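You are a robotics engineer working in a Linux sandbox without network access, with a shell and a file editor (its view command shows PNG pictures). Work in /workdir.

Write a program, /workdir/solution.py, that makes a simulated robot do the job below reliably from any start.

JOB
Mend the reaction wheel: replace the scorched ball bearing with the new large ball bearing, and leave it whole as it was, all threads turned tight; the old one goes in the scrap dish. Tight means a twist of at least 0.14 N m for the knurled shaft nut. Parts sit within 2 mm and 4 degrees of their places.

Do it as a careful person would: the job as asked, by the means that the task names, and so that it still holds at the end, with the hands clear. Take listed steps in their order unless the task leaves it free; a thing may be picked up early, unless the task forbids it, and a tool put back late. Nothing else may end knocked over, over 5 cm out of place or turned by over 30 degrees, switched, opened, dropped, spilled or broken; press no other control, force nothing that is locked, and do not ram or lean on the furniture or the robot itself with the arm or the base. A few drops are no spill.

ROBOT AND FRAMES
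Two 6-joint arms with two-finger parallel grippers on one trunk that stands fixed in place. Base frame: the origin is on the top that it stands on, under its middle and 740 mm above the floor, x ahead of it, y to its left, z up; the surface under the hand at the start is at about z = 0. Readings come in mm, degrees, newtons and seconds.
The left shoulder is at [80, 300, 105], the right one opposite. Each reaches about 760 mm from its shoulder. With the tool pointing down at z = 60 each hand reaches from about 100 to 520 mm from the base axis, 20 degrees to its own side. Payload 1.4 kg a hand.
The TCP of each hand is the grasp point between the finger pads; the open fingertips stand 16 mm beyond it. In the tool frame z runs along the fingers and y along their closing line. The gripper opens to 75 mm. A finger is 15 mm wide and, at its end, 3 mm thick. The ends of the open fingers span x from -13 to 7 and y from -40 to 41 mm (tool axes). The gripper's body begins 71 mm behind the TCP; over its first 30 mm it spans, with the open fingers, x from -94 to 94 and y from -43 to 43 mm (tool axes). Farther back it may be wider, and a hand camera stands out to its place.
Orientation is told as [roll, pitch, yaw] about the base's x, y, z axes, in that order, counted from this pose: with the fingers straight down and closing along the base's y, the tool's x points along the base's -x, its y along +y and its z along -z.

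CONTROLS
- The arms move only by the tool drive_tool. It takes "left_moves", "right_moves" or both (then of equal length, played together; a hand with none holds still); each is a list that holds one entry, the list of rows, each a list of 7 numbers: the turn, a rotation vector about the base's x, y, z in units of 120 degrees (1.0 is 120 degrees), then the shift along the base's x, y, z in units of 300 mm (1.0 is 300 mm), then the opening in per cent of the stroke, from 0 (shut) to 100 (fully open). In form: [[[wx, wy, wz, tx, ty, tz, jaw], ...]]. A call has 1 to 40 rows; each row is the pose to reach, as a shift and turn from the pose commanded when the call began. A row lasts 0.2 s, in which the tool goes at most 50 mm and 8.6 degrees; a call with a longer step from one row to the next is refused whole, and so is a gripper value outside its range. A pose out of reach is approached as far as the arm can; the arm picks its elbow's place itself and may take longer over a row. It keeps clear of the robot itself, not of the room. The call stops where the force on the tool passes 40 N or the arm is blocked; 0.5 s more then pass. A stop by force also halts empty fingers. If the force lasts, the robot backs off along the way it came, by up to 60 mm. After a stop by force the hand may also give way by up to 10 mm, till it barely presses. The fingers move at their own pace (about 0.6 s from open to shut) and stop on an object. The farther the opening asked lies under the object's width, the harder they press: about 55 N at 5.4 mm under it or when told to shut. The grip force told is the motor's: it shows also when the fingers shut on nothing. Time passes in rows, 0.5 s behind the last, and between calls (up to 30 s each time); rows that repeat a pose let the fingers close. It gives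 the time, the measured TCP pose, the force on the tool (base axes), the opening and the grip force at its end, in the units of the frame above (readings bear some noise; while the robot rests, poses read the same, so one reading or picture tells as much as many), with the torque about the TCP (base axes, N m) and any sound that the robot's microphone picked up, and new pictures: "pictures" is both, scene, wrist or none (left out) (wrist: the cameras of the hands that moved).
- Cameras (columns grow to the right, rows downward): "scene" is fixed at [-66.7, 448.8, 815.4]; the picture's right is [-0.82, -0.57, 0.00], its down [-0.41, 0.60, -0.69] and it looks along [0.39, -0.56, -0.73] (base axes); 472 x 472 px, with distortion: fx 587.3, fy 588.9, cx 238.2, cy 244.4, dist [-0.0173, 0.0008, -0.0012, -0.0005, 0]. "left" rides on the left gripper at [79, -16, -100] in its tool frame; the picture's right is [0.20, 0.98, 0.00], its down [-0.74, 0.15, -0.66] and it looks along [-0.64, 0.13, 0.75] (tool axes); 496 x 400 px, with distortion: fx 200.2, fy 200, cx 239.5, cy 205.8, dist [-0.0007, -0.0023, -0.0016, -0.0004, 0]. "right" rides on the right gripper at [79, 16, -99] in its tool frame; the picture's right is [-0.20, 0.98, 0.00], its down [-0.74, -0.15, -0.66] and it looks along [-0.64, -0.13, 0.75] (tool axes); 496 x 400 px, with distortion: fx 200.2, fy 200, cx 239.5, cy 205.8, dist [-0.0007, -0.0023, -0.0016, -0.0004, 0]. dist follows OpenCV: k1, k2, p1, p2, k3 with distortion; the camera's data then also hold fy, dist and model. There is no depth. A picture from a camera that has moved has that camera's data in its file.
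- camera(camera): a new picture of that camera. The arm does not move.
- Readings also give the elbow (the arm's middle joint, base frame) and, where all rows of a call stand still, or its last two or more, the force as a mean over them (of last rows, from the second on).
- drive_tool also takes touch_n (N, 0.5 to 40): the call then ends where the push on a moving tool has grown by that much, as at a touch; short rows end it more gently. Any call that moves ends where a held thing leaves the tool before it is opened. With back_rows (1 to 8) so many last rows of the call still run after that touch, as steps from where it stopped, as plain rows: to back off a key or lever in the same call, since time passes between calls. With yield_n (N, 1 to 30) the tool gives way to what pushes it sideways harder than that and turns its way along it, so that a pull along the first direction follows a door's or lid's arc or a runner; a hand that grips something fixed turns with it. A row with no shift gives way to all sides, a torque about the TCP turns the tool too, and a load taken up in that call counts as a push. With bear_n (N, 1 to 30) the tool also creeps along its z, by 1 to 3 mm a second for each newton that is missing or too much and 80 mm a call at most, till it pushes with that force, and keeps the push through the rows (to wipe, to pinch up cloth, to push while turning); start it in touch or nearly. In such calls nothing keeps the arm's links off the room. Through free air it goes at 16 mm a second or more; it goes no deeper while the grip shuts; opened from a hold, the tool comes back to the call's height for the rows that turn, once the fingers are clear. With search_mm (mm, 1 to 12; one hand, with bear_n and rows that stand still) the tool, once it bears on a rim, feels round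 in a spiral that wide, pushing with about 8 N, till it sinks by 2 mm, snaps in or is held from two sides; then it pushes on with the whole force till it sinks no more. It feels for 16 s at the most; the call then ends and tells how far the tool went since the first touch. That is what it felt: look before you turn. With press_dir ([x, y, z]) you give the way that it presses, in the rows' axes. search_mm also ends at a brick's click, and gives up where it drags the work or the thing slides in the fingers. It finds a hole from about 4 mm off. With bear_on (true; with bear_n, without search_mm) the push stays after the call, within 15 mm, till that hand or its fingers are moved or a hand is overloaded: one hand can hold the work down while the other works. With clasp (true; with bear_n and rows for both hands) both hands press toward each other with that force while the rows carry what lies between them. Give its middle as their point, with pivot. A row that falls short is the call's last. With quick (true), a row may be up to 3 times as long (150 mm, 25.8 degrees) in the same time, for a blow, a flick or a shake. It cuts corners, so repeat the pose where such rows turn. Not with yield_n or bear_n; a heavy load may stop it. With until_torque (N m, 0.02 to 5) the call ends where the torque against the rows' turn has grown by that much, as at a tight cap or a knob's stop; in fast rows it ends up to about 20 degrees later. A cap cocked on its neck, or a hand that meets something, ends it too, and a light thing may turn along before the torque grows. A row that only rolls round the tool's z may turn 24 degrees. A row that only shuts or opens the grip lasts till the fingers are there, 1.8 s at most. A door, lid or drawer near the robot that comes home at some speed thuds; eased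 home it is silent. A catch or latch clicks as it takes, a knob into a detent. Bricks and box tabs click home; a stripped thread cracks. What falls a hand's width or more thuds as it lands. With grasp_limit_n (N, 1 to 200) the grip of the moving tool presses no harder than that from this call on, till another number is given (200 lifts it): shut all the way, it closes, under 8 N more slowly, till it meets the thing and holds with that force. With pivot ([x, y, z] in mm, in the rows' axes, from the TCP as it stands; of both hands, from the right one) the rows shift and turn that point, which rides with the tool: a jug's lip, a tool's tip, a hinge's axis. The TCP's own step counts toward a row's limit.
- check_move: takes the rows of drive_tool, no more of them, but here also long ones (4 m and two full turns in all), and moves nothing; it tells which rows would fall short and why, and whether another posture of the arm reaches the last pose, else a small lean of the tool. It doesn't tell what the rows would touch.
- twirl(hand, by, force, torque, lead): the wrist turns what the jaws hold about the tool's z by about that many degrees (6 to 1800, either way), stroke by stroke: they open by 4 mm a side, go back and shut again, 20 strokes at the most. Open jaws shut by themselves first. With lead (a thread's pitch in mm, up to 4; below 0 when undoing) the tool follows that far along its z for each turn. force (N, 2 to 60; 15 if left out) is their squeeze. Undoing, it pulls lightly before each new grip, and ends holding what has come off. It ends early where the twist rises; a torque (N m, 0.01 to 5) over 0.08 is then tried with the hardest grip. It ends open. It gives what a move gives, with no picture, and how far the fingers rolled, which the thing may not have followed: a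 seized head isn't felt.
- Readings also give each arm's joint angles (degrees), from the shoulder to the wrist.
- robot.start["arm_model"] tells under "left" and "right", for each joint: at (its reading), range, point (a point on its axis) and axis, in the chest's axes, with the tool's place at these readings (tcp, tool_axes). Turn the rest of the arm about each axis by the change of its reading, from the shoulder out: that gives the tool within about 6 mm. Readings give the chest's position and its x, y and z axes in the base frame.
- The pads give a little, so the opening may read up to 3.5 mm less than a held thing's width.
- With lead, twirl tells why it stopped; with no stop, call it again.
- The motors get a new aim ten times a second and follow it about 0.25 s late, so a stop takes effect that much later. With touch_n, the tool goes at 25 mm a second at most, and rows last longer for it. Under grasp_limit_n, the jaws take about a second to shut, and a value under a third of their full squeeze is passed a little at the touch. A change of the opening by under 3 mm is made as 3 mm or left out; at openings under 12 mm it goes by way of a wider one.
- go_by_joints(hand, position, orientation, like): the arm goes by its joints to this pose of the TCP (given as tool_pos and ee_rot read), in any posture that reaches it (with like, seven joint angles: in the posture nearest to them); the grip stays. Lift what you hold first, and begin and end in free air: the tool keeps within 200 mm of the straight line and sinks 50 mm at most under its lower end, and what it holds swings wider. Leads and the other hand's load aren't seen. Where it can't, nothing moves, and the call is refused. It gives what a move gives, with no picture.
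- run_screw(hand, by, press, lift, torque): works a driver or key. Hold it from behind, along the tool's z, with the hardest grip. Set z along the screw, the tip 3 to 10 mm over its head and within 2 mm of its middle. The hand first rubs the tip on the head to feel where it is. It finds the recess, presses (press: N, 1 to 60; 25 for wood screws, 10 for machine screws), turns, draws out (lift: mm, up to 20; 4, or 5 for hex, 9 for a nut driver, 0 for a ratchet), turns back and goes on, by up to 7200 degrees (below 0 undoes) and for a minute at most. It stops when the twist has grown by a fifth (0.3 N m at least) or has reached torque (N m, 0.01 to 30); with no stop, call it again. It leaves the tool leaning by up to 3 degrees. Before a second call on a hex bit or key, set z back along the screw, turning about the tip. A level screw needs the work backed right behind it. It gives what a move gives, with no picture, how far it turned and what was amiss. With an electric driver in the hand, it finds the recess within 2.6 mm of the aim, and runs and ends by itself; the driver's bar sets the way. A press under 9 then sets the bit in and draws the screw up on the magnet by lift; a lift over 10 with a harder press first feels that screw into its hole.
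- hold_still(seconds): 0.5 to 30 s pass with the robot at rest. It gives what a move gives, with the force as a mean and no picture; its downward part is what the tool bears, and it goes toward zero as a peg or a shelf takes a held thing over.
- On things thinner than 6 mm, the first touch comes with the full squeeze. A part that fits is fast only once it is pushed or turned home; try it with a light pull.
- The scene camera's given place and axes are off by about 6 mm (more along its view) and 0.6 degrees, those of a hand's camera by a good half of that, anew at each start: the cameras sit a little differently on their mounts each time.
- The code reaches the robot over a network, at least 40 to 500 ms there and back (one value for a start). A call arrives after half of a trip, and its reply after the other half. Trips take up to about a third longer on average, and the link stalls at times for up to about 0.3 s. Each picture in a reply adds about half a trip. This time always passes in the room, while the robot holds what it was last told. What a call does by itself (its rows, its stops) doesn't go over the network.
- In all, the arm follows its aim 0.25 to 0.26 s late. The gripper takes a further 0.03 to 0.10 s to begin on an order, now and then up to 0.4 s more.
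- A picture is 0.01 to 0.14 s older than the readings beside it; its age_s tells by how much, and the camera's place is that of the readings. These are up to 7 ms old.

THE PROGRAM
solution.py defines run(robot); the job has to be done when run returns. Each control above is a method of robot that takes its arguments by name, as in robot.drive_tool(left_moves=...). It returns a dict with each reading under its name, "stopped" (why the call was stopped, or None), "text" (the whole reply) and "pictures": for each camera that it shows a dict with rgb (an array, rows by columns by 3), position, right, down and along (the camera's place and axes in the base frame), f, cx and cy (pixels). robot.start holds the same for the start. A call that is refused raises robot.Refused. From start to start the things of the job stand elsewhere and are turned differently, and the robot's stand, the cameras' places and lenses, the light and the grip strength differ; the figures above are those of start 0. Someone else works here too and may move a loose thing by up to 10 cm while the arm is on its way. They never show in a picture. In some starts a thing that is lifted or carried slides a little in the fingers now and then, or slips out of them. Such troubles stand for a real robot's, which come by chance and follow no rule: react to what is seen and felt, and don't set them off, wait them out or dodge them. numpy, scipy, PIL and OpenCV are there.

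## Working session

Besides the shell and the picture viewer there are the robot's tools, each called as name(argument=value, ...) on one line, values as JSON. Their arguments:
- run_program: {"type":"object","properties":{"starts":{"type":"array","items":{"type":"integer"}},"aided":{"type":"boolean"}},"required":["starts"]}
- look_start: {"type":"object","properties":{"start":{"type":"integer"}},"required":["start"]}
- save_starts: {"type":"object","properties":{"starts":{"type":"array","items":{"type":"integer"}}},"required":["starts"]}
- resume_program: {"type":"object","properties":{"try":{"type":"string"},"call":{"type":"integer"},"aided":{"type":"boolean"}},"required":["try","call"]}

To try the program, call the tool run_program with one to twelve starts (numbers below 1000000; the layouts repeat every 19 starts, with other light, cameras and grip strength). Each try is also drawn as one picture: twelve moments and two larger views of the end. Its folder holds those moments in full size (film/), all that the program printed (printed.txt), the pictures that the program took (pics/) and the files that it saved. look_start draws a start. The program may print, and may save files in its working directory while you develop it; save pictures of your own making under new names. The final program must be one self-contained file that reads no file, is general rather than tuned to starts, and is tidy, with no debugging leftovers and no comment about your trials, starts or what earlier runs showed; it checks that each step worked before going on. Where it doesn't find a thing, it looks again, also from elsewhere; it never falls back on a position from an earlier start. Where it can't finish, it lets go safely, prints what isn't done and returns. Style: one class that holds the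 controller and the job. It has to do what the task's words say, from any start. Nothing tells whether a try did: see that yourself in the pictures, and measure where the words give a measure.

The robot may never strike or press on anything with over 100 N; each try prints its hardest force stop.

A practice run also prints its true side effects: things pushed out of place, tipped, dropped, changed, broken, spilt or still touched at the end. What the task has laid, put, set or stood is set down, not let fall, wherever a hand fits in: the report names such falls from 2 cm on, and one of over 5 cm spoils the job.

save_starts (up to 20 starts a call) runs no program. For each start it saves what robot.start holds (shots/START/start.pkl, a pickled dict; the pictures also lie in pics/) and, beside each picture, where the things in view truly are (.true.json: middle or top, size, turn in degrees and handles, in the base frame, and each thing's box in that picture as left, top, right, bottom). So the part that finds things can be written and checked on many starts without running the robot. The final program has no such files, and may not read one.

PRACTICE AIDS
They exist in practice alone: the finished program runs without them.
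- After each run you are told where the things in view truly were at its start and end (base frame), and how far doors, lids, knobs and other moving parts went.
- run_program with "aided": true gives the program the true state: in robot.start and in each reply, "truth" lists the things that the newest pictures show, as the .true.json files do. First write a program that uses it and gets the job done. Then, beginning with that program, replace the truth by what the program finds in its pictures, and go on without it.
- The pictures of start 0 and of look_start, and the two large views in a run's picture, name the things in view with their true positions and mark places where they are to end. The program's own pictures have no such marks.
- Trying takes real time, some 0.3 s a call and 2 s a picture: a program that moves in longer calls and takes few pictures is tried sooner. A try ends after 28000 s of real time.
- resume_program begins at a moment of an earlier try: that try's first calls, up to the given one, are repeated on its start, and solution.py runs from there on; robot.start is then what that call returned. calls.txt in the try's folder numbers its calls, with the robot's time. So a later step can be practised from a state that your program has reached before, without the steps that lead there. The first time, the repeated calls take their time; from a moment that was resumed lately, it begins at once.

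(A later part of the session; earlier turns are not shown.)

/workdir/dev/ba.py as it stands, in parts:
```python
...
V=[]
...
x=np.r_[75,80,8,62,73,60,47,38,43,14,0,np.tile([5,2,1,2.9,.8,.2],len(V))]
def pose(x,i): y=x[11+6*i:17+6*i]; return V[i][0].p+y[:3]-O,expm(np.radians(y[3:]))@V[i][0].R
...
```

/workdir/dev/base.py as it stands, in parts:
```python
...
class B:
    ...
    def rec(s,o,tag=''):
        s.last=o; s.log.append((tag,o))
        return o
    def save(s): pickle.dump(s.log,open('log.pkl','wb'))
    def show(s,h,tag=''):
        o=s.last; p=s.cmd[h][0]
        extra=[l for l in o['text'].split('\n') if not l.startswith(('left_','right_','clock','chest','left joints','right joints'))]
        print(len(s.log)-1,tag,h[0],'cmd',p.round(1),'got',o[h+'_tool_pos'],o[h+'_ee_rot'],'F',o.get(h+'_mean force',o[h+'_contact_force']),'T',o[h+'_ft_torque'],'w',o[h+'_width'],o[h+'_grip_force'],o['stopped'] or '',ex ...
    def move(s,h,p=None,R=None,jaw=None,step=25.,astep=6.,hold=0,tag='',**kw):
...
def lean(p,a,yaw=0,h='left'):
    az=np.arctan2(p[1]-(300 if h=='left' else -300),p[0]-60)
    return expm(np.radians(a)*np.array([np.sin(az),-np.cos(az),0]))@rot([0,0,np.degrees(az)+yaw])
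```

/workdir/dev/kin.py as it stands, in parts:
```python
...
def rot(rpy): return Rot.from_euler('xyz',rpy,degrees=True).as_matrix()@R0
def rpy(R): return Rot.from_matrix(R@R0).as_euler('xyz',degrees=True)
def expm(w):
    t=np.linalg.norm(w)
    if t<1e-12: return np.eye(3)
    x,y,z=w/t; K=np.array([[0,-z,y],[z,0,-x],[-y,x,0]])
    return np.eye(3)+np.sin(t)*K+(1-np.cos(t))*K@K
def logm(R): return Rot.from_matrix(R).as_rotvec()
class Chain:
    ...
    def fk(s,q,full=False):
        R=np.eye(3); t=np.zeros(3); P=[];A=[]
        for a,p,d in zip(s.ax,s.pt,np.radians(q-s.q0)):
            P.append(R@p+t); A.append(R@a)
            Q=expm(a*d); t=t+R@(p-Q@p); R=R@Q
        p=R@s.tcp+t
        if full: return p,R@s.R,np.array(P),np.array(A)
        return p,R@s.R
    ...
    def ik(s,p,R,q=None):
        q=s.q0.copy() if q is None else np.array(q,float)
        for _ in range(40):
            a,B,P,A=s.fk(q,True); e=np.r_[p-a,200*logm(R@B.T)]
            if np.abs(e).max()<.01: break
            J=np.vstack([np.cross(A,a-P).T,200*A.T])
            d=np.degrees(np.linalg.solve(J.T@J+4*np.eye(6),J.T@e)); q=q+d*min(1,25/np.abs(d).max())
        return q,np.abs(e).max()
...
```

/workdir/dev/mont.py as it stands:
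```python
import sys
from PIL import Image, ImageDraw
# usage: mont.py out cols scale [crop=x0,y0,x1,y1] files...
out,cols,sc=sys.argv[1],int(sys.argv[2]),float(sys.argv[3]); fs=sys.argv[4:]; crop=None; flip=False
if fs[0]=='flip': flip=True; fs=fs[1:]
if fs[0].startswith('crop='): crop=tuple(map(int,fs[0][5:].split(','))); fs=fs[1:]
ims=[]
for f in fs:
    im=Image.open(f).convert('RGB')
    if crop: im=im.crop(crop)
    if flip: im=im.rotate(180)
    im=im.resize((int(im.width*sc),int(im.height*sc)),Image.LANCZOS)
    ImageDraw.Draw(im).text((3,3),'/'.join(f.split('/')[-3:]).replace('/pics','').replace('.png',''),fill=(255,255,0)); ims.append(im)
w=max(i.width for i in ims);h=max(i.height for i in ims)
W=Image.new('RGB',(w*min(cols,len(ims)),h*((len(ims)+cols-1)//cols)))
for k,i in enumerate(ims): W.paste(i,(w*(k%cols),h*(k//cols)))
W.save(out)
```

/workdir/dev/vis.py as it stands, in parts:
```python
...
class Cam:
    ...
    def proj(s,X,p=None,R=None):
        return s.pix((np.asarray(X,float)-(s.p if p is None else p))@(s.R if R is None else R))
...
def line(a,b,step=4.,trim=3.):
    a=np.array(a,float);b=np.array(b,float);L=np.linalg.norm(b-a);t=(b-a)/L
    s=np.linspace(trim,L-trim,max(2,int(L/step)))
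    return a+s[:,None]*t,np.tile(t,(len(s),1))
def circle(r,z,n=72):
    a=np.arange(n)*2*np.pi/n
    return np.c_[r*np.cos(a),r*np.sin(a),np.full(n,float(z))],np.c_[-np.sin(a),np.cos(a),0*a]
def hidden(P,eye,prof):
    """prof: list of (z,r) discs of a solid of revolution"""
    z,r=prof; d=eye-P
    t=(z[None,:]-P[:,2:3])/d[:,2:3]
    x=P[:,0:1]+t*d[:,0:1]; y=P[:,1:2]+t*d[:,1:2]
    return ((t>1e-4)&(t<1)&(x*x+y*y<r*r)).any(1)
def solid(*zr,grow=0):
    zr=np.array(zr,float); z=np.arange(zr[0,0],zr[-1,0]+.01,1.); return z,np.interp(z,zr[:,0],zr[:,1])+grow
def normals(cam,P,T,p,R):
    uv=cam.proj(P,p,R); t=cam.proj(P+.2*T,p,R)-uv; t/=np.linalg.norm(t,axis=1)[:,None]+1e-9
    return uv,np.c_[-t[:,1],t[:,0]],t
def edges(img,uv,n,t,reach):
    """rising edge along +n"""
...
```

```bash
cd /workdir; python3 - <<'E'
import sys; sys.path.insert(0,'dev')
from vis import *
from PIL import Image
np.set_printoptions(precision=2,suppress=True,linewidth=200)
W=Image.new('RGB',(5*380,4*240))
for s in range(19):
    st=pickle.load(open(f'shots/{s}/start.pkl','rb'))
    out=[]
    for h in ('left','right'):
        c=Cam(st['pictures'][h]); p=np.array(st[h+'_tool_pos']); R=rot(st[h+'_ee_rot'])
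        out+=[(R.T@(c.p-p)).round(1),(R.T@c.R[:,2]).round(3).tolist()]
    print(s,c.rgb.shape[:2],c.f[0],c.c,c.d[:2],*out[:3],st['left_tool_pos'],st['left_width'])
    c=Cam(st['pictures']['left']); p=np.array(st['left_tool_pos']); R=rot(st['left_ee_rot'])
    uv=c.proj(p+np.array([[0,37.5,16],[0,-37.5,16],[0,0,0]])@R.T)
    k=400/c.f[0]; M=np.array([[k,0,190-k*uv[2,0]],[0,k,100-k*uv[2,1]]]); im=cv2.warpAffine(c.rgb,M,(380,240),flags=cv2.INTER_CUBIC)
    for u in uv: cv2.circle(im,tuple((M@[*u,1]).round().astype(int).tolist()),2,(255,0,0),-1)
    W.paste(Image.fromarray(im),(380*(s%5),240*(s//5)))
W.save('/tmp/a.png')
E
```

```text
0 (400, 496) 200.2 [239.5 205.8] [-0. -0.] [ 78.6 -16.6 -99.1] [-0.642, 0.134, 0.755] [ 78.5  17.4 -98.4] [398.1, 294.4, 112.4] 75.1
1 (400, 496) 200.2 [239.5 205.8] [-0. -0.] [ 79.6 -15.8 -98.9] [-0.643, 0.133, 0.754] [ 79.8  15.3 -98.2] [398.3, 295.0, 106.4] 75.0
2 (400, 496) 200.2 [239.5 205.8] [-0. -0.] [ 79.2 -17.4 -98.7] [-0.642, 0.134, 0.755] [ 77.8  16.8 -97.9] [391.4, 294.8, 113.7] 75.0
3 (400, 496) 200.2 [239.5 205.8] [-0. -0.] [ 78.7 -15.9 -99. ] [-0.642, 0.133, 0.755] [ 79.8  16.2 -98.4] [395.3, 295.1, 113.7] 74.9
4 (400, 496) 200.2 [239.5 205.8] [-0. -0.] [ 79.5 -15.9 -98.9] [-0.644, 0.134, 0.753] [ 79.9  15.2 -98.5] [396.7, 295.1, 112.5] 75.1
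5 (400, 496) 200.2 [239.5 205.8] [-0. -0.] [ 79.7 -16.6 -98.9] [-0.642, 0.132, 0.755] [ 78.7  15.4 -98.3] [393.4, 294.6, 113.2] 74.9
6 (400, 496) 200.2 [239.5 205.8] [-0. -0.] [ 78.3 -16.6 -99.1] [-0.643, 0.135, 0.754] [ 79.2  17.5 -98.5] [397.3, 295.3, 113.5] 75.0
7 (400, 496) 200.2 [239.5 205.8] [-0. -0.] [ 77.1 -16.6 -96. ] [-0.644, 0.133, 0.754] [ 77.8  15.7 -98.5] [392.4, 294.9, 113.8] 75.1
8 (400, 496) 200.2 [239.5 205.8] [-0. -0.] [ 79.5 -15.9 -99.1] [-0.643, 0.132, 0.755] [ 79.8  16.2 -98.7] [396.8, 295.2, 112.6] 75.0
9 (400, 496) 200.2 [239.5 205.8] [-0. -0.] [ 78.6 -16.7 -99.3] [-0.643, 0.132, 0.754] [ 78.4  17.1 -98.5] [396.4, 295.1, 118.1] 75.0
10 (400, 496) 200.2 [239.5 205.8] [-0. -0.] [ 78.4 -16.9 -99. ] [-0.644, 0.133, 0.753] [ 78.5  17.5 -98.4] [397.5, 295.0, 112.9] 75.0
11 (400, 496) 200.2 [239.5 205.8] [-0. -0.] [ 79.2 -17.2 -99.1] [-0.643, 0.134, 0.754] [ 78.7  16.1 -97.6] [395.8, 295.2, 116.0] 74.9
12 (400, 496) 200.2 [239.5 205.8] [-0. -0.] [ 79.5 -16.9 -99. ] [-0.643, 0.135, 0.754] [ 78.   15.4 -98. ] [305.1, 296.1, 125.8] 75.0
13 (400, 496) 200.2 [239.5 205.8] [-0. -0.] [ 79.7 -17.1 -99. ] [-0.643, 0.134, 0.754] [ 77.7  16.  -98.3] [305.7, 295.4, 126.6] 74.9
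14 (400, 496) 200.2 [239.5 205.8] [-0. -0.] [ 78.4 -16.7 -99.2] [-0.643, 0.132, 0.754] [ 78.8  17.3 -98.4] [300.4, 296.1, 145.6] 75.2
15 (400, 496) 200.2 [239.5 205.8] [-0. -0.] [ 78.8 -17.1 -99. ] [-0.643, 0.134, 0.754] [ 78.4  16.4 -98.6] [396.5, 294.8, 113.4] 75.0
16 (400, 496) 200.2 [239.5 205.8] [-0. -0.] [ 79.3 -17.2 -98.8] [-0.643, 0.133, 0.754] [ 77.9  16.5 -98.3] [396.2, 295.7, 113.0] 74.9
17 (400, 496) 200.2 [239.5 205.8] [-0. -0.] [ 79.3 -16.5 -99. ] [-0.643, 0.132, 0.754] [ 78.7  15.4 -98.6] [392.8, 295.1, 114.2] 75.0
18 (400, 496) 200.2 [239.5 205.8] [-0. -0.] [ 78.7 -15.7 -99.4] [-0.643, 0.133, 0.754] [ 79.9  16.6 -98.4] [385.4, 221.5, 146.5] 75.0
```

View /tmp/a.png

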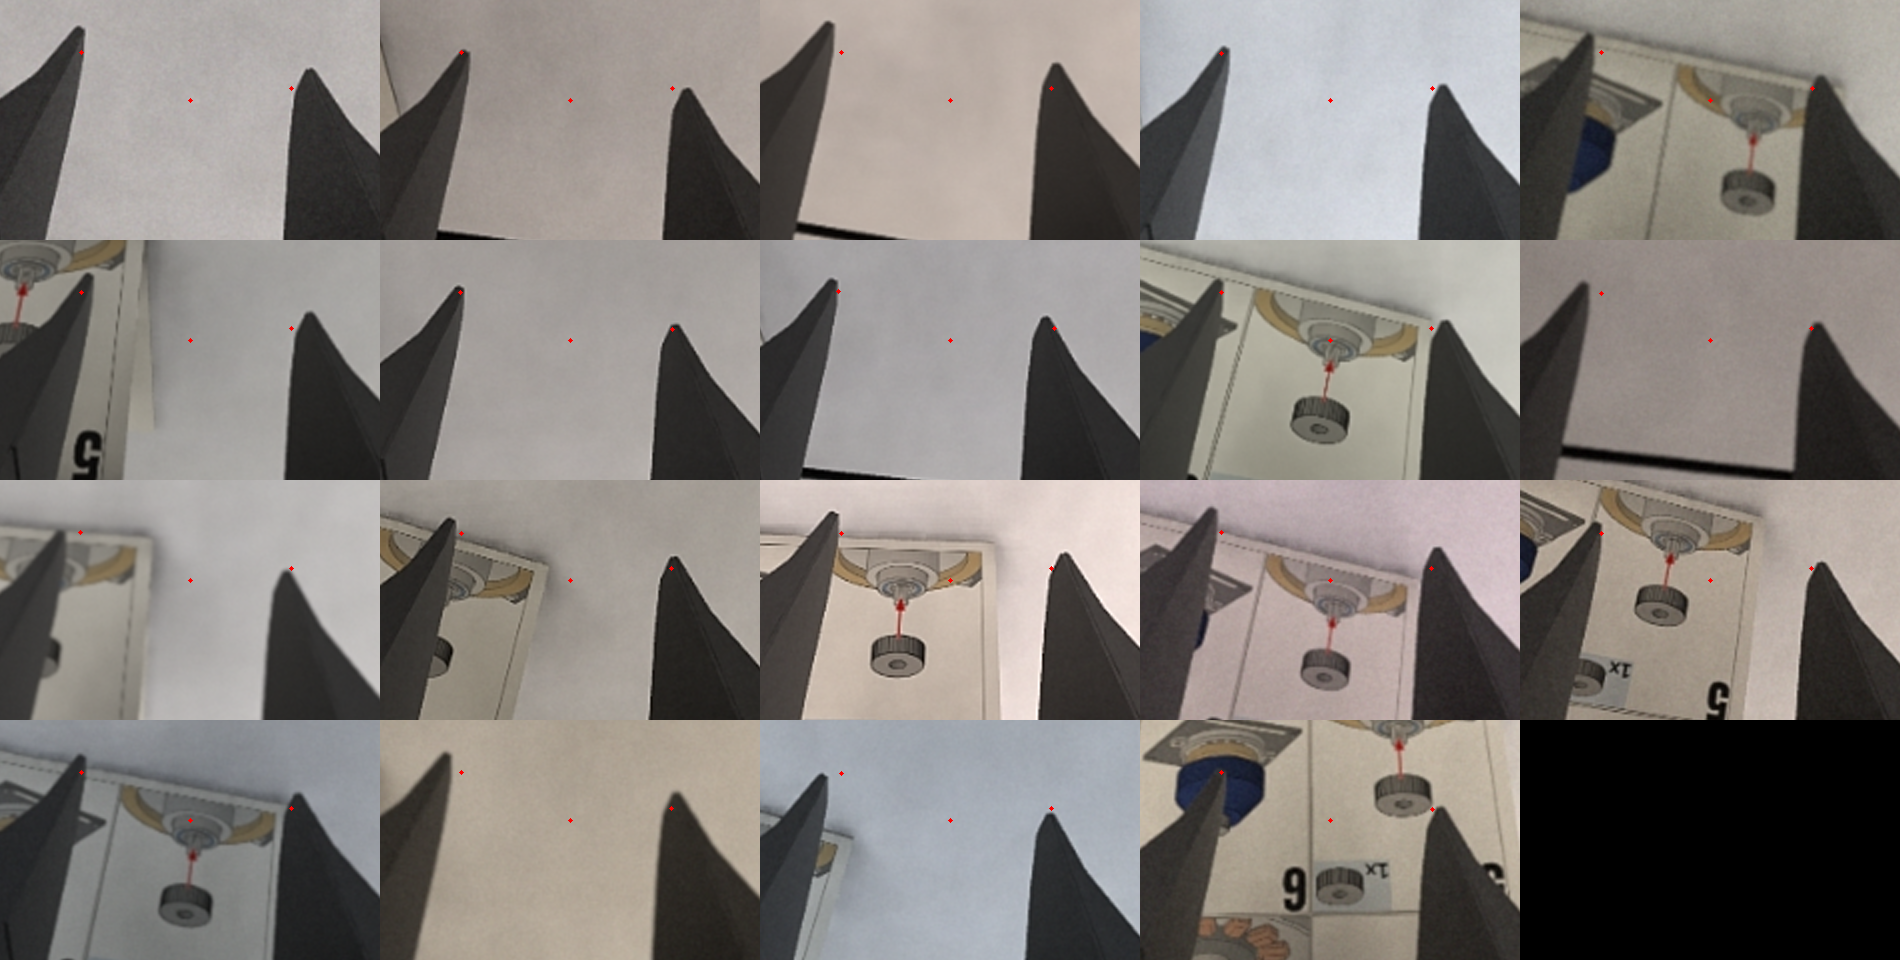

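```bash
cd /workdir; cat >> dev/ba.py <<'E'
pickle.dump([(V[i][2],pose(x,i)[0]+O,pose(x,i)[1]) for i in range(len(V))],open('/tmp/poses0.pkl','wb'))
E
python3 dev/ba.py 2.2 >/dev/null; python3 - <<'E'
import sys; sys.path.insert(0,'dev')
from vis import *
from scipy.optimize import least_squares
np.set_printoptions(precision=2,suppress=True,linewidth=200)
D=pickle.load(open('/tmp/poses0.pkl','rb')); st=pickle.load(open('shots/0/start.pkl','rb')); C=Chain(st,'left')
M=[]
for o,p,R in D:
    c=Cam(o['pictures']['left']); tp=np.array(o['left_tool_pos']); tR=rot(o['left_ee_rot']); q=np.array(o['left_joint angles'])[C.idx]; fp,fR=C.fk(q)
    print(tR.T@(c.p-tp),np.degrees(logm(tR.T@c.R)),'fk-read',fp-tp,np.degrees(logm(fR@tR.T)))
    M.append((tR.T@(c.p-tp),tR.T@c.R))
mp=np.mean([m[0] for m in M],0); mR=Rot.from_matrix([m[1] for m in M]).mean().as_matrix()
for mode in ('tool','cam'):
    Q=[]
    for o,p,R in D:
        c=Cam(o['pictures']['left']); q=np.array(o['left_joint angles'])[C.idx]
        Q.append(C.ik(np.array(o['left_tool_pos']),rot(o['left_ee_rot']),q)[0] if mode=='tool' else C.ik(c.p-c.R@mR.T@mp,c.R@mR.T,q)[0])
    def res(x):
        r=[]
        for (o,p,R),q in zip(D,Q):
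            a,B=C.fk(q+x[:6]); cp=a+B@(mp+x[6:9]); cR=B@expm(np.radians(x[9:12]))@mR
            w=logm(R@cR.T); r+=[*(p-cp+np.cross(w,a-cp)),*(np.degrees(w)*3)]
        return np.r_[r,x[:6]/2*.3,x[6:9]/3*.3,x[9:12]/.4*.3]
    s=least_squares(res,np.zeros(12)); print(mode,s.x); print(s.fun[:-12].reshape(-1,6).std(0)); 
print(s.fun[:-12].reshape(-1,6))
E
```

```text
[ 78.32 -15.67 -99.27] [-34.28 -27.96  74.62] fk-read [-0.1   0.29  0.04] [ 0.08  0.07 -0.  ]
[ 78.25 -16.36 -98.87] [-34.31 -27.99  74.66] fk-read [ 0.21  0.04 -0.21] [-0.   -0.07  0.  ]
[ 78.77 -17.02 -99.08] [-34.31 -27.88  74.7 ] fk-read [-0.58 -0.02 -0.18] [ 0.05  0.08 -0.1 ]
[ 78.64 -15.81 -99.25] [-34.34 -27.96  74.6 ] fk-read [-0.31 -0.16  0.04] [ 0.02  0.   -0.  ]
[ 78.53 -15.92 -98.89] [-34.32 -28.02  74.64] fk-read [-0.05 -0.04 -0.17] [-0.03  0.03 -0.03]
[ 78.34 -16.02 -99.11] [-34.37 -27.9   74.59] fk-read [-0.03 -0.06  0.12] [ 0.05 -0.01  0.1 ]
[ 78.41 -16.18 -99.23] [-34.32 -27.95  74.61] fk-read [-0.15  0.02 -0.22] [ 0.07  0.07 -0.  ]
[ 78.75 -16.04 -99.21] [-34.34 -28.04  74.6 ] fk-read [-0.04 -0.23 -0.07] [-0.07 -0.07 -0.  ]
[ 78.23 -15.96 -99.15] [-34.29 -28.02  74.62] fk-read [-0.04 -0.34  0.02] [-0.   0.  -0.1]
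[ 78.52 -16.23 -99.03] [-34.3  -27.96  74.62] fk-read [-0.29  0.43 -0.36] [0.05 0.04 0.  ]
[ 78.59 -15.77 -99.05] [-34.39 -27.98  74.57] fk-read [-0.31  0.05 -0.22] [ 0.04  0.01 -0.  ]
[ 78.17 -16.23 -98.88] [-34.33 -27.96  74.58] fk-read [ 0.03 -0.17 -0.36] [ 0.01 -0.   -0.  ]
[ 78.45 -16.14 -98.86] [-34.34 -27.95  74.65] fk-read [ 0.16 -0.04  0.17] [ 0.02 -0.02  0.06]
[ 78.42 -16.37 -99.22] [-34.41 -27.88  74.6 ] fk-read [ 0.12 -0.04  0.44] [ 0.02 -0.02  0.06]
tool [-0.76  1.74 -0.91  1.72  1.34 -0.44 -2.75 -1.54 -2.33 -0.02 -0.02  0.14]
[0.95 1.1  1.31 0.55 0.75 0.86]
cam [-0.72  1.61 -0.8   1.75  1.38 -0.4  -3.27 -1.38 -2.09  0.01 -0.02  0.15]
[0.96 1.07 1.29 0.55 0.77 0.85]
[[ 0.64 -0.25  0.74 -0.27 -0.61  0.86]
 [-0.25 -0.53  0.87  0.21 -0.18 -0.39]
 [-0.35  0.02  0.33  0.55  0.18 -0.3 ]
 [ 0.58  1.14 -0.38  0.03  0.19  0.78]
 [-2.68 -0.67 -0.73  0.18 -0.08 -1.  ]
 [-0.2  -2.68  0.08 -1.43 -0.51 -0.18]
 [ 1.03  0.73  0.69  0.15 -0.55  0.65]
 [ 0.97  0.05  0.56 -0.16 -0.62  0.89]
 [ 1.09  0.42  0.81  0.2  -0.36  0.87]
 [ 0.65 -0.29  0.85 -0.02 -0.39 -0.41]
 [ 0.57  1.76 -0.56  0.45 -0.23  0.74]
 [ 0.08 -1.74  1.85  0.28 -0.71 -0.45]
 [ 0.42 -0.33 -2.22  0.65  1.62 -1.82]
 [ 1.26  0.08 -3.2   1.13  1.84 -1.19]]
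```

```bash
cd /workdir
cat > dev/ex.py <<'E'
from base import *
from vis import *
COVER=solid((8,57),(50,57),(90,25),(91,15),(104,15),grow=3); OPEN=solid((8,56),(20,56),(45,47),(46,20),(79,15),grow=3)
def jigmodel(eye):
    a,b,t,l0,l1,lw=75,80,8,61.5,72.3,60; out=[]
    c=np.array([[a,-b],[a,b],[-a,b],[-a,-b]],float)
    for i in range(4):
        p,q=c[i],c[(i+1)%4]; nrm=np.array([q[1]-p[1],p[0]-q[0]]); z=0 if nrm@(eye[:2]-p)>0 else t
        out.append(line([*p,z],[*q,z]))
    c=np.array([[-l0,-lw],[-l1,-lw],[-l1,lw],[-l0,lw]])
    for i in range(4): out.append(line([*c[i],t+.2],[*c[(i+1)%4],t+.2]))
    return np.vstack([o[0] for o in out]),np.vstack([o[1] for o in out])
def fitjig(c,p,R,cov=False):
    g=((c.rgb.astype('f4')/255)**2.2).mean(2); p0,Ri=p.copy(),R.copy(); x=np.zeros(6)
    for reach in (10,6,3,2,2):
        P,T=jigmodel(p); uv,n,t=normals(c,P,T,p,R); off,lo,hi,ok=edges(g,uv,n,t,reach)
        ok&=(lo<.06*hi)&(hi>.1)&~hidden(P,p,COVER if cov else OPEN)&(uv>4).all(1)&(uv<[492,396]).all(1)
        e=(uv+off[:,None]*n)[ok]; n=n[ok]; P=P[ok]
        f=lambda x:((c.proj(P,p0+x[:3],expm(np.radians(x[3:]))@Ri)-e)*n).sum(1)
        for _ in range(5):
            r=f(x); J=np.array([(f(x+1e-3*d)-r)/1e-3 for d in np.eye(6)]).T; w=1/(1+(r/(.15*reach))**2); L=np.diag([.002]*3+[.02]*3)
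            x=x-np.linalg.solve(J.T@(J*w[:,None])+L,J.T@(w*r)+L@x)
        p=p0+x[:3]; R=expm(np.radians(x[3:]))@Ri
    return p,R,(np.abs(r)<.4).sum(),np.median(np.abs(r))
class X(B):
    O=np.array([270,80,0.]); dR=expm(np.radians([2.85,.7,.3])); dp=np.array([5.7,5.,-.7]); dm=np.array([-3,-1.5,-2.2]); h='left'
    band=np.array([.28,.7,.55,.28,.35,.5])
    def look(s,cov=False,new=True):
        if new: s.rec(s.r.camera(camera=s.h),'look')
        c=Cam(s.last['pictures'][s.h]); tp,tR=s.pose(s.h)
        p,R,n,m=fitjig(c,tp+s.dp+s.dR@(c.p-tp+tR@s.dm)-s.O,s.dR@c.R,cov)
        if n>60:
            s.dR=R@c.R.T; s.dp=p+s.O-s.dR@(c.p-tp+tR@s.dm)-tp
        print('   look n',n,'res %.2f'%m,'true tcp',tp+s.dp-s.O,'rpy',rpy(s.dR@tR),'dp',s.dp,np.degrees(logm(s.dR)))
    def true(s):
        tp,tR=s.pose(s.h); return tp+s.dp,s.dR@tR
    def go(s,p,R,n=2,**kw):
        h=s.h; C=s.C[h]; pr=np.array(p,float)-s.dp; Rr=s.dR.T@R
        qt=C.ik(pr,Rr,s.q(h))[0]
        for k in range(n):
            q=C.ik(*s.pose(h),s.q(h))[0]; d=qt-q
            if k==0: qc=qt+s.band*np.sign(d)*(np.abs(d)>.08)
            else:
                same=np.sign(qc-q)==np.sign(d)
                qc=np.where(np.abs(d)<.06,qc,np.where(same&(np.abs(qc-q)>.7*s.band),qc+d,qt+s.band*np.sign(d)))
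            s.move(h,*C.fk(qc),**kw); print('     err',s.pose(h)[0]-pr,C.ik(*s.pose(h),s.q(h))[0]-qt)
            if np.linalg.norm(s.pose(h)[0]-pr)<.6: break
    def store(s): s.save(); pickle.dump((s.cmd,s.dR,s.dp,s.jaw),open('state.pkl','wb'))
    def load(s,run): s.cmd,s.dR,s.dp,s.jaw=pickle.load(open(f'/workdir/runs/{run}/state.pkl','rb'))
    def truth(s):
        for t in s.last.get('truth',[]):
            if 'centre' in t and t['name'][:4] not in('leaf','scra'): print('     ',t['name'],t['centre'],t.get('size'),'yaw',t.get('yaw'),'tilt',t.get('tilt'),t.get('foot_top_z'))
E
cat > solution.py <<'E'
import sys; sys.path.insert(0,'/workdir/dev')
from ex import *
def run(robot):
    b=X(robot); h='left'; O=b.O; R=lean(O,0)
    b.look()
    b.go(O+[0,0,115],R,n=3); b.look()
    b.go(O+[0,0,100],R,n=3,jaw=55); b.look()
    b.go(O+[0,0,83],R,n=3); b.look()
    b.move(h,jaw=0,hold=3); b.look()
    o=b.rec(robot.twirl(hand=h,by=-360,force=40,lead=-1.0)); print(o['text']); b.look(); b.truth()
    b.store()
E
```

```text
(no output)
```

resume_program(try="004_start0", call=14, aided=true)

```text
start 0: the program crashed; ended at 35 s after 1 calls; force stops 0; side effects: none; picture: runs/005_start0/film.png
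truly, at the start (base frame, mm): large ball bearing middle [182.0, -40.0, 5.0], turned 69.0 degrees; wheel cover middle [270.0, 80.0, 61.0], turned -90.0 degrees; scrap dish inside top [320.0, -210.0, 4.0], turned -90.0 degrees; scrap dish middle [320.0, -210.0, 11.0], turned -90.0 degrees; leaflet middle [584.0, -38.0, 133.0], turned -91.0 degrees
truly, at the end (base frame, mm): large ball bearing middle [182.0, -40.0, 5.0], turned 69.0 degrees; flywheel middle [270.0, 80.0, 41.0], turned -90.0 degrees; small ball bearing middle [270.0, 80.0, 59.0], turned -90.0 degrees; knurled shaft nut middle [270.0, 80.0, 72.0], turned -90.0 degrees; wheel cover middle [338.0, 262.0, 43.0], turned -52.0 degrees; scrap dish inside top [320.0, -210.0, 4.0], turned -90.0 degrees; scrap dish middle [320.0, -210.0, 11.0], turned -90.0 degrees; leaflet middle [584.0, -38.0, 133.0], turned -91.0 degrees
Traceback (most recent call last):
  File "solution.py", line 5, in run
    b.look()
    ~~~~~~^^
  File "/workdir/dev/ex.py", line 30, in look
    c=Cam(s.last['pictures'][s.h]); tp,tR=s.pose(s.h)
                                          ~~~~~~^^^^^
  File "/workdir/dev/base.py", line 11, in pose
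    def pose(s,h): return np.array(s.last[h+'_tool_pos'],float),rot(s.last[h+'_ee_rot'])
                                   ~~~~~~^^^^^^^^^^^^^^^
KeyError: 'left_tool_pos'
```

```bash
cd /workdir; sed -i "s/s.last=o; s.log.append((tag,o))/o=dict({k:v for k,v in s.last.items() if k.endswith(('pos','rot','angles','width'))},**o); s.last=o; s.log.append((tag,o))/" dev/base.py
```

```text
(no output)
```

resume_program(try="004_start0", call=14, aided=true)

```text
start 0: the program ran to its end; ended at 116 s after 17 calls; force stops 0; side effects: none; picture: runs/006_start0/film.png
truly, at the start (base frame, mm): large ball bearing middle [182.0, -40.0, 5.0], turned 69.0 degrees; wheel cover middle [270.0, 80.0, 61.0], turned -90.0 degrees; scrap dish inside top [320.0, -210.0, 4.0], turned -90.0 degrees; scrap dish middle [320.0, -210.0, 11.0], turned -90.0 degrees; leaflet middle [584.0, -38.0, 133.0], turned -91.0 degrees
truly, at the end (base frame, mm): large ball bearing middle [182.0, -40.0, 5.0], turned 69.0 degrees; flywheel middle [270.0, 80.0, 41.0], turned -90.0 degrees; small ball bearing middle [270.0, 80.0, 59.0], turned -90.0 degrees; knurled shaft nut middle [270.0, 80.0, 72.0], turned 93.0 degrees; wheel cover middle [338.0, 262.0, 43.0], turned -52.0 degrees; scrap dish inside top [320.0, -210.0, 4.0], turned -90.0 degrees; scrap dish middle [320.0, -210.0, 11.0], turned -90.0 degrees; leaflet middle [584.0, -38.0, 133.0], turned -91.0 degrees
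] w 41.6 0.0  
     err [ 0.21  1.25 -0.79] [-0.11  0.04  0.16  0.02  0.12 -0.12]
   look n 175 res 0.08 true tcp [-0.76 -0.06 99.16] rpy [  0.03   0.07 -46.65] dp [ 3.54  7.74 -3.34] [2.84 0.58 0.08]
10  l cmd [266.1  74.3  80.6] got [264.3, 74.2, 84.6] [-1.5, -2.0, -46.7] F [0.0, -0.7, 1.3] T [0.03, 0.03, 0.03] w 41.6 0.1  
     err [-2.16  1.94 -1.74] [ 0.1  -0.14  0.65 -0.04  0.03 -0.23]
11  l cmd [270.   70.7  84. ] got [265.2, 73.6, 82.4] [-1.5, -1.5, -46.6] F [-2.0, 1.8, -1.7] T [0.01, 0.02, 0.03] w 41.6 0.1  
     err [-1.26  1.34 -3.94] [ 0.04  0.61  0.25  0.1   0.03 -0.18]
12  l cmd [271.3  69.1  92.8] got [266.7, 72.6, 84.3] [-1.5, -2.1, -46.5] F [0.5, -1.0, -0.9] T [-0.03, -0.03, 0.0] w 41.6 0.0  
     err [ 0.24  0.34 -2.04] [-0.04  0.38  0.03 -0.05  0.03 -0.16]
   look n 169 res 0.08 true tcp [-0.01  0.81 81.04] rpy [ -0.03   0.43 -46.5 ] dp [ 3.29  8.21 -3.26] [2.85 0.67 0.02]
14  l cmd [271.3  69.1  92.8] got [266.5, 71.8, 85.0] [-1.8, -2.3, -46.4] F [-0.79, -0.32, 0.11] T [0.11, -0.05, -0.02] w 26.2 55.7  
   look n 168 res 0.08 true tcp [-0.01 -0.03 81.95] rpy [ -0.35   0.2  -46.38] dp [ 3.49  8.17 -3.05] [2.81 0.67 0.04]
clock: 115.2
left_tool_pos: [268.7, 73.2, 86.8]
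left_ee_rot: [-4.0, 1.8, 50.9]
left_contact_force: [0.1, 0.6, -0.4]
left_mean force: [-0.49, 0.01, -0.49]
left_ft_torque: [0.01, 0.0, -0.01]
left_width: 75.1
left_grip_force: 0.1
left_joint angles: [38.1, 4.2, 0.0, 109.4, 62.4, 88.1, 89.2]
left_elbow: [90.8, 276.1, 368.1]
right_tool_pos: [398.4, -294.5, 118.9]
right_ee_rot: [0.6, 1.5, -0.1]
right_contact_force: [-0.7, 1.3, -0.7]
right_mean force: [0.15, 0.26, -0.22]
right_ft_torque: [-0.01, 0.01, -0.01]
right_width: 75.1
right_grip_force: 0.1
right_joint angles: [0.6, 26.3, 0.0, 73.7, 81.4, 89.4, 0.7]
right_elbow: [197.0, -298.9, 342.0]
chest position: [-0.1, 0.0, 104.9]
chest axes: [[1.0, 0.0, 0.0], [0.0, 1.0, 0.0], [0.0, 0.0, 1.0]]
fingers rolled: -184.0
strokes: 4
   look n 137 res 0.08 true tcp [ 1.69  2.73 81.52] rpy [-1.28  0.36 51.23] dp [ 2.99  9.53 -5.28] [2.83 1.21 0.28]
      large ball bearing [182.0, -40.0, 5.0] [32.0, 32.0, 10.0] yaw 69.0 tilt 0 [0.0, 10.0]
      flywheel [270.0, 80.0, 41.0] [94.0, 94.0, 29.0] yaw -90.0 tilt 0 [27.0, 56.0]
      small ball bearing [270.0, 80.0, 59.0] [28.0, 28.0, 10.0] yaw -90.0 tilt 0 [54.0, 64.0]
      knurled shaft nut [270.0, 80.0, 72.0] [28.0, 28.0, 14.0] yaw 93.0 tilt 0 [65.0, 79.0]
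      wheel cover [338.0, 262.0, 43.0] [113.0, 113.0, 86.0] yaw -52.0 tilt 0 [0.0, 86.0]
```

```bash
cd /workdir; d=$(ls -d runs/* | tail -1); cut -c1-200 $d/printed.txt | head -32; tail -3 $d/calls.txt; python3 dev/mont.py /tmp/a.png 3 2.6 flip crop=130,70,350,270 $(ls $d/pics/*_left.png | tail -3)
```

```text
   look n 191 res 0.07 true tcp [  4.99   7.68 109.18] rpy [  1.53   2.08 -45.01] dp [ 4.49  8.58 -2.22] [2.84 0.67 0.47]
2  l cmd [263.   70.9 118.5] got [264.2, 74.0, 112.0] [-1.5, -1.7, -47.6] F [2.7, -1.7, 0.7] T [0.03, 0.02, 0.02] w 74.8 0.0  
     err [-1.31  2.58 -5.22] [-0.06  0.19  1.06 -0.41 -0.06 -0.89]
3  l cmd [265.4  70.4 123.8] got [264.2, 73.8, 114.2] [-1.3, -1.9, -47.5] F [0.6, -1.2, -1.2] T [-0.01, 0.02, -0.03] w 74.8 0.0  
     err [-1.31  2.38 -3.02] [ 0.05  0.02  0.75 -0.13  0.14 -0.68]
4  l cmd [265.2  66.8 126.8] got [265.2, 71.2, 119.1] [-1.5, -2.9, -47.0] F [0.3, -0.5, -1.2] T [-0.02, -0.03, -0.02] w 74.8 0.0  
     err [-0.31 -0.22  1.88] [ 0.07 -0.37 -0.01 -0.   -0.04 -0.16]
   look n 192 res 0.06 true tcp [ -0.29   0.25 115.81] rpy [  0.11  -0.28 -46.65] dp [ 4.51  9.05 -3.29] [3.01 0.62 0.4 ]
6  l cmd [264.7  72.   97.6] got [264.9, 72.7, 101.8] [-1.6, -2.0, -46.8] F [0.7, -0.3, 0.0] T [0.02, 0.0, 0.06] w 41.6 0.1  
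     err [-0.59  1.75 -1.49] [-0.11  0.22  0.14  0.25  0.01 -0.22]
7  l cmd [266.4  65.4 108.8] got [264.9, 70.0, 101.9] [-1.7, -2.6, -47.0] F [0.9, -0.4, -0.7] T [0.05, -0.02, -0.02] w 41.6 0.1  
     err [-0.59 -0.95 -1.39] [ 0.17  0.1   0.19 -0.28 -0.08 -0.14]
8  l cmd [268.3  70.7 110.3] got [265.7, 72.2, 102.5] [-1.5, -2.4, -46.7] F [0.1, 0.2, -1.8] T [-0.01, -0.01, -0.07] w 41.6 0.0  
     err [ 0.21  1.25 -0.79] [-0.11  0.04  0.16  0.02  0.12 -0.12]
   look n 175 res 0.08 true tcp [-0.76 -0.06 99.16] rpy [  0.03   0.07 -46.65] dp [ 3.54  7.74 -3.34] [2.84 0.58 0.08]
10  l cmd [266.1  74.3  80.6] got [264.3, 74.2, 84.6] [-1.5, -2.0, -46.7] F [0.0, -0.7, 1.3] T [0.03, 0.03, 0.03] w 41.6 0.1  
     err [-2.16  1.94 -1.74] [ 0.1  -0.14  0.65 -0.04  0.03 -0.23]
11  l cmd [270.   70.7  84. ] got [265.2, 73.6, 82.4] [-1.5, -1.5, -46.6] F [-2.0, 1.8, -1.7] T [0.01, 0.02, 0.03] w 41.6 0.1  
     err [-1.26  1.34 -3.94] [ 0.04  0.61  0.25  0.1   0.03 -0.18]
12  l cmd [271.3  69.1  92.8] got [266.7, 72.6, 84.3] [-1.5, -2.1, -46.5] F [0.5, -1.0, -0.9] T [-0.03, -0.03, 0.0] w 41.6 0.0  
     err [ 0.24  0.34 -2.04] [-0.04  0.38  0.03 -0.05  0.03 -0.16]
   look n 169 res 0.08 true tcp [-0.01  0.81 81.04] rpy [ -0.03   0.43 -46.5 ] dp [ 3.29  8.21 -3.26] [2.85 0.67 0.02]
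14  l cmd [271.3  69.1  92.8] got [266.5, 71.8, 85.0] [-1.8, -2.3, -46.4] F [-0.79, -0.32, 0.11] T [0.11, -0.05, -0.02] w 26.2 55.7  
   look n 168 res 0.08 true tcp [-0.01 -0.03 81.95] rpy [ -0.35   0.2  -46.38] dp [ 3.49  8.17 -3.05] [2.81 0.67 0.04]
clock: 115.2
left_tool_pos: [268.7, 73.2, 86.8]
left_ee_rot: [-4.0, 1.8, 50.9]
left_contact_force: [0.1, 0.6, -0.4]
left_mean force: [-0.49, 0.01, -0.49]
left_ft_torque: [0.01, 0.0, -0.01]
left_width: 75.1
left_grip_force: 0.1
29 50.7 s camera
30 115.2 s twirl
31 115.7 s camera
```

View /tmp/a.png

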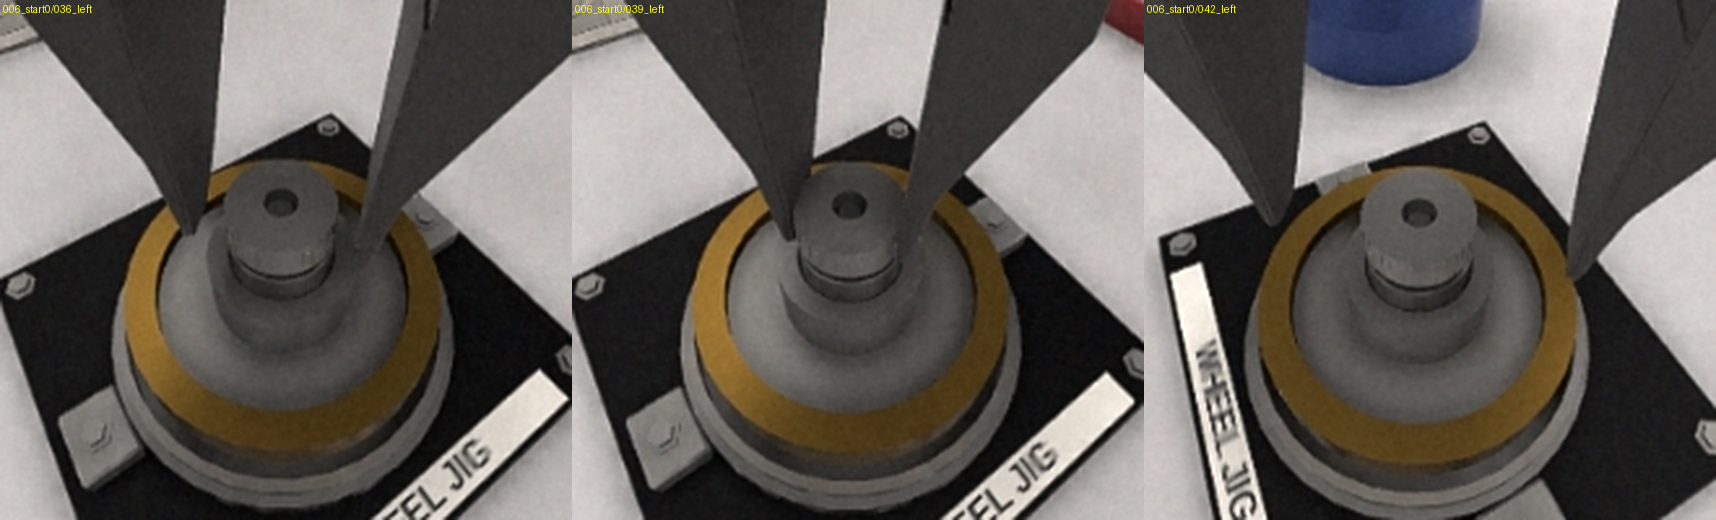

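```bash
cd /workdir
cat > solution.py <<'E'
import sys; sys.path.insert(0,'/workdir/dev')
from ex import *
def run(robot):
    b=X(robot); h='left'; O=b.O; b.load('006_start0'); b.dp=np.array([3.49,8.17,-3.05]); b.dR=expm(np.radians([2.81,.67,.04]))
    b.rec(robot.hold_still(seconds=.5))
    z=83.
    def at(y,dz=0,**kw):
        b.move(h,O+[0,0,z+dz]-b.dp,b.dR.T@lean(O,0,y),**kw)
    at(0,jaw=48,hold=1)
    for k in range(16):
        at(-95,jaw=48,astep=8.4,hold=1)
        b.move(h,jaw=0); z0=b.true()[0][2]
        at(95,1,astep=8.4,hold=1); b.look(); b.truth() if k%4==0 else print([ (t['centre'],t['yaw'],t['tilt']) for t in b.last['truth'] if 'nut' in t['name']])
        z1=b.true()[0][2]
        at(95,10,step=4,hold=2)
        print('rise',b.true()[0][2]-z1)
        if b.true()[0][2]-z1>4: break
        z+=.55
        at(95,0); b.move(h,jaw=48)
    at(95,30,step=5); b.look(); b.truth()
    b.store()
E
```

```text
(no output)
```

resume_program(try="006_start0", call=29, aided=true)

```text
start 0: the program ran to its end; ended at 59 s after 4 calls; force stops 0; side effects: rw small is still touched; rw nut is still touched; picture: runs/007_start0/film.png
truly, at the start (base frame, mm): large ball bearing middle [182.0, -40.0, 5.0], turned 69.0 degrees; wheel cover middle [270.0, 80.0, 61.0], turned -90.0 degrees; scrap dish inside top [320.0, -210.0, 4.0], turned -90.0 degrees; scrap dish middle [320.0, -210.0, 11.0], turned -90.0 degrees; leaflet middle [584.0, -38.0, 133.0], turned -91.0 degrees
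truly, at the end (base frame, mm): large ball bearing middle [182.0, -40.0, 5.0], turned 69.0 degrees; flywheel middle [270.0, 80.0, 41.0], turned -90.0 degrees; small ball bearing middle [270.0, 80.0, 59.0], turned -90.0 degrees; knurled shaft nut middle [270.0, 80.0, 72.0], turned -90.0 degrees; wheel cover middle [338.0, 262.0, 43.0], turned -52.0 degrees; scrap dish inside top [320.0, -210.0, 4.0], turned -90.0 degrees; scrap dish middle [320.0, -210.0, 11.0], turned -90.0 degrees; leaflet middle [584.0, -38.0, 133.0], turned -91.0 degrees
2  l cmd [266.5  71.8  86. ] got [265.4, 71.3, 84.9] [-1.7, -2.3, -46.8] F [0.9, -0.5, 0.6] T [-0.03, -0.02, -0.01] w 36.2 0.0  
3  l cmd [266.5  71.8  86. ] got [266.1, 73.7, 82.7] [1.9, -0.8, -141.4] F [0.7, -1.1, 0.0] T [0.0, -0.01, -0.02] w 36.2 0.1  
4  l cmd [266.5  71.8  86. ] got [267.6, 71.7, 82.5] [2.5, -0.9, -141.7] F [0.89, -0.89, 1.22] T [-0.13, -0.07, 0.12] w 26.7 55.3  
UNREACHABLE [266.51  71.83  87.05] 4 21 [  54.41    0.97  112.59   63.77   88.91 -119.32]
```

```bash
cd /workdir; d=$(ls -d runs/* | tail -1); cut -c1-170 $d/printed.txt | head -22; grep -A1 "look" $d/printed.txt | grep -v '^--' | cut -c1-110 | tail -32; grep rise $d/printed.txt | cut -c1-10 | tr '\n' ' '; tail -3 $d/calls.txt; python3 dev/mont.py /tmp/a.png 3 2.6 flip crop=130,70,350,270 $(ls $d/pics/*_left.png | tail -3)
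```

```text
2  l cmd [266.5  71.8  86. ] got [265.4, 71.3, 84.9] [-1.7, -2.3, -46.8] F [0.9, -0.5, 0.6] T [-0.03, -0.02, -0.01] w 36.2 0.0  
3  l cmd [266.5  71.8  86. ] got [266.1, 73.7, 82.7] [1.9, -0.8, -141.4] F [0.7, -1.1, 0.0] T [0.0, -0.01, -0.02] w 36.2 0.1  
4  l cmd [266.5  71.8  86. ] got [267.6, 71.7, 82.5] [2.5, -0.9, -141.7] F [0.89, -0.89, 1.22] T [-0.13, -0.07, 0.12] w 26.7 55.3  
UNREACHABLE [266.51  71.83  87.05] 4 21 [  54.41    0.97  112.59   63.77   88.91 -119.32]
31 54.0 s drive_tool
32 57.7 s drive_tool
33 59.0 s drive_tool
```

View /tmp/a.png

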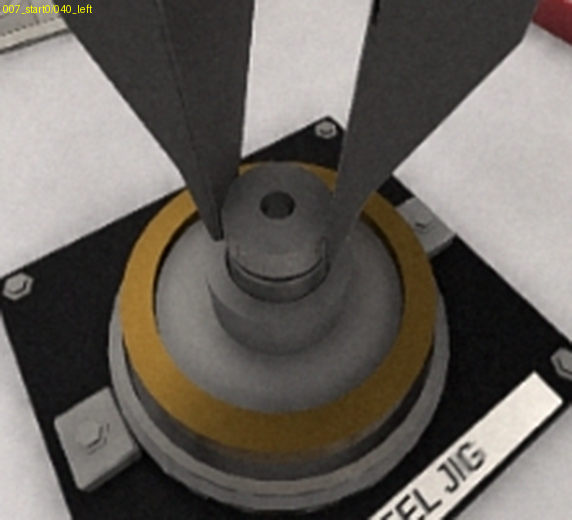

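```bash
cd /workdir; cat >> dev/ex.py <<'E'
    def path(s,poses,jaw=None,hold=0,tag='',**kw):
        h=s.h; p0,Ra=s.cmd[h]
        if jaw is not None: s.jaw[h]=jaw
        rows=[[*map(float,np.degrees(logm(R@Ra.T))/120),*map(float,(p-p0)/300),float(s.jaw[h])] for p,R in poses]; rows+=[rows[-1]]*hold
        o=s.r.drive_tool(**{h+'_moves':[rows]},**kw); s.cmd[h]=list(poses[-1]); s.rec(o,tag); s.show(h,tag); return o
    def turn(s,z0,z1,y0,y1,step=15,**kw):
        n=int(np.ceil(abs(y1-y0)/step))
        return s.path([(s.O+[0,0,z0+(z1-z0)*k/n]-s.dp,s.dR.T@lean(s.O,0,y0+(y1-y0)*k/n)) for k in range(1,n+1)],**kw)
E
cat > solution.py <<'E'
import sys; sys.path.insert(0,'/workdir/dev')
from ex import *
def run(robot):
    b=X(robot); h='left'; O=b.O; b.load('006_start0'); b.dp=np.array([3.49,8.17,-3.05]); b.dR=expm(np.radians([2.81,.67,.04]))
    b.rec(robot.hold_still(seconds=.5))
    z=87.
    def at(y,dz=0,**kw):
        b.move(h,O+[0,0,z+dz]-b.dp,b.dR.T@lean(O,0,y),**kw)
    at(0,jaw=48,hold=1); y=0
    for k in range(16):
        b.turn(z,z,y,-88,jaw=48,hold=1); y=88
        b.move(h,jaw=0); z0=b.true()[0][2]
        b.turn(z,z+1,-88,88,hold=1); b.look(); print([ (t['centre'],t['yaw'],t['tilt']) for t in b.last['truth'] if 'nut' in t['name']])
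        z1=b.true()[0][2]
        at(88,8,step=4,hold=2)
        print('rise',b.true()[0][2]-z1)
        if b.true()[0][2]-z1>4: break
        z+=.55
        at(88,0); b.move(h,jaw=48)
    at(88,30,step=5); b.look(); b.truth()
    b.store()
E
```

```text
(no output)
```

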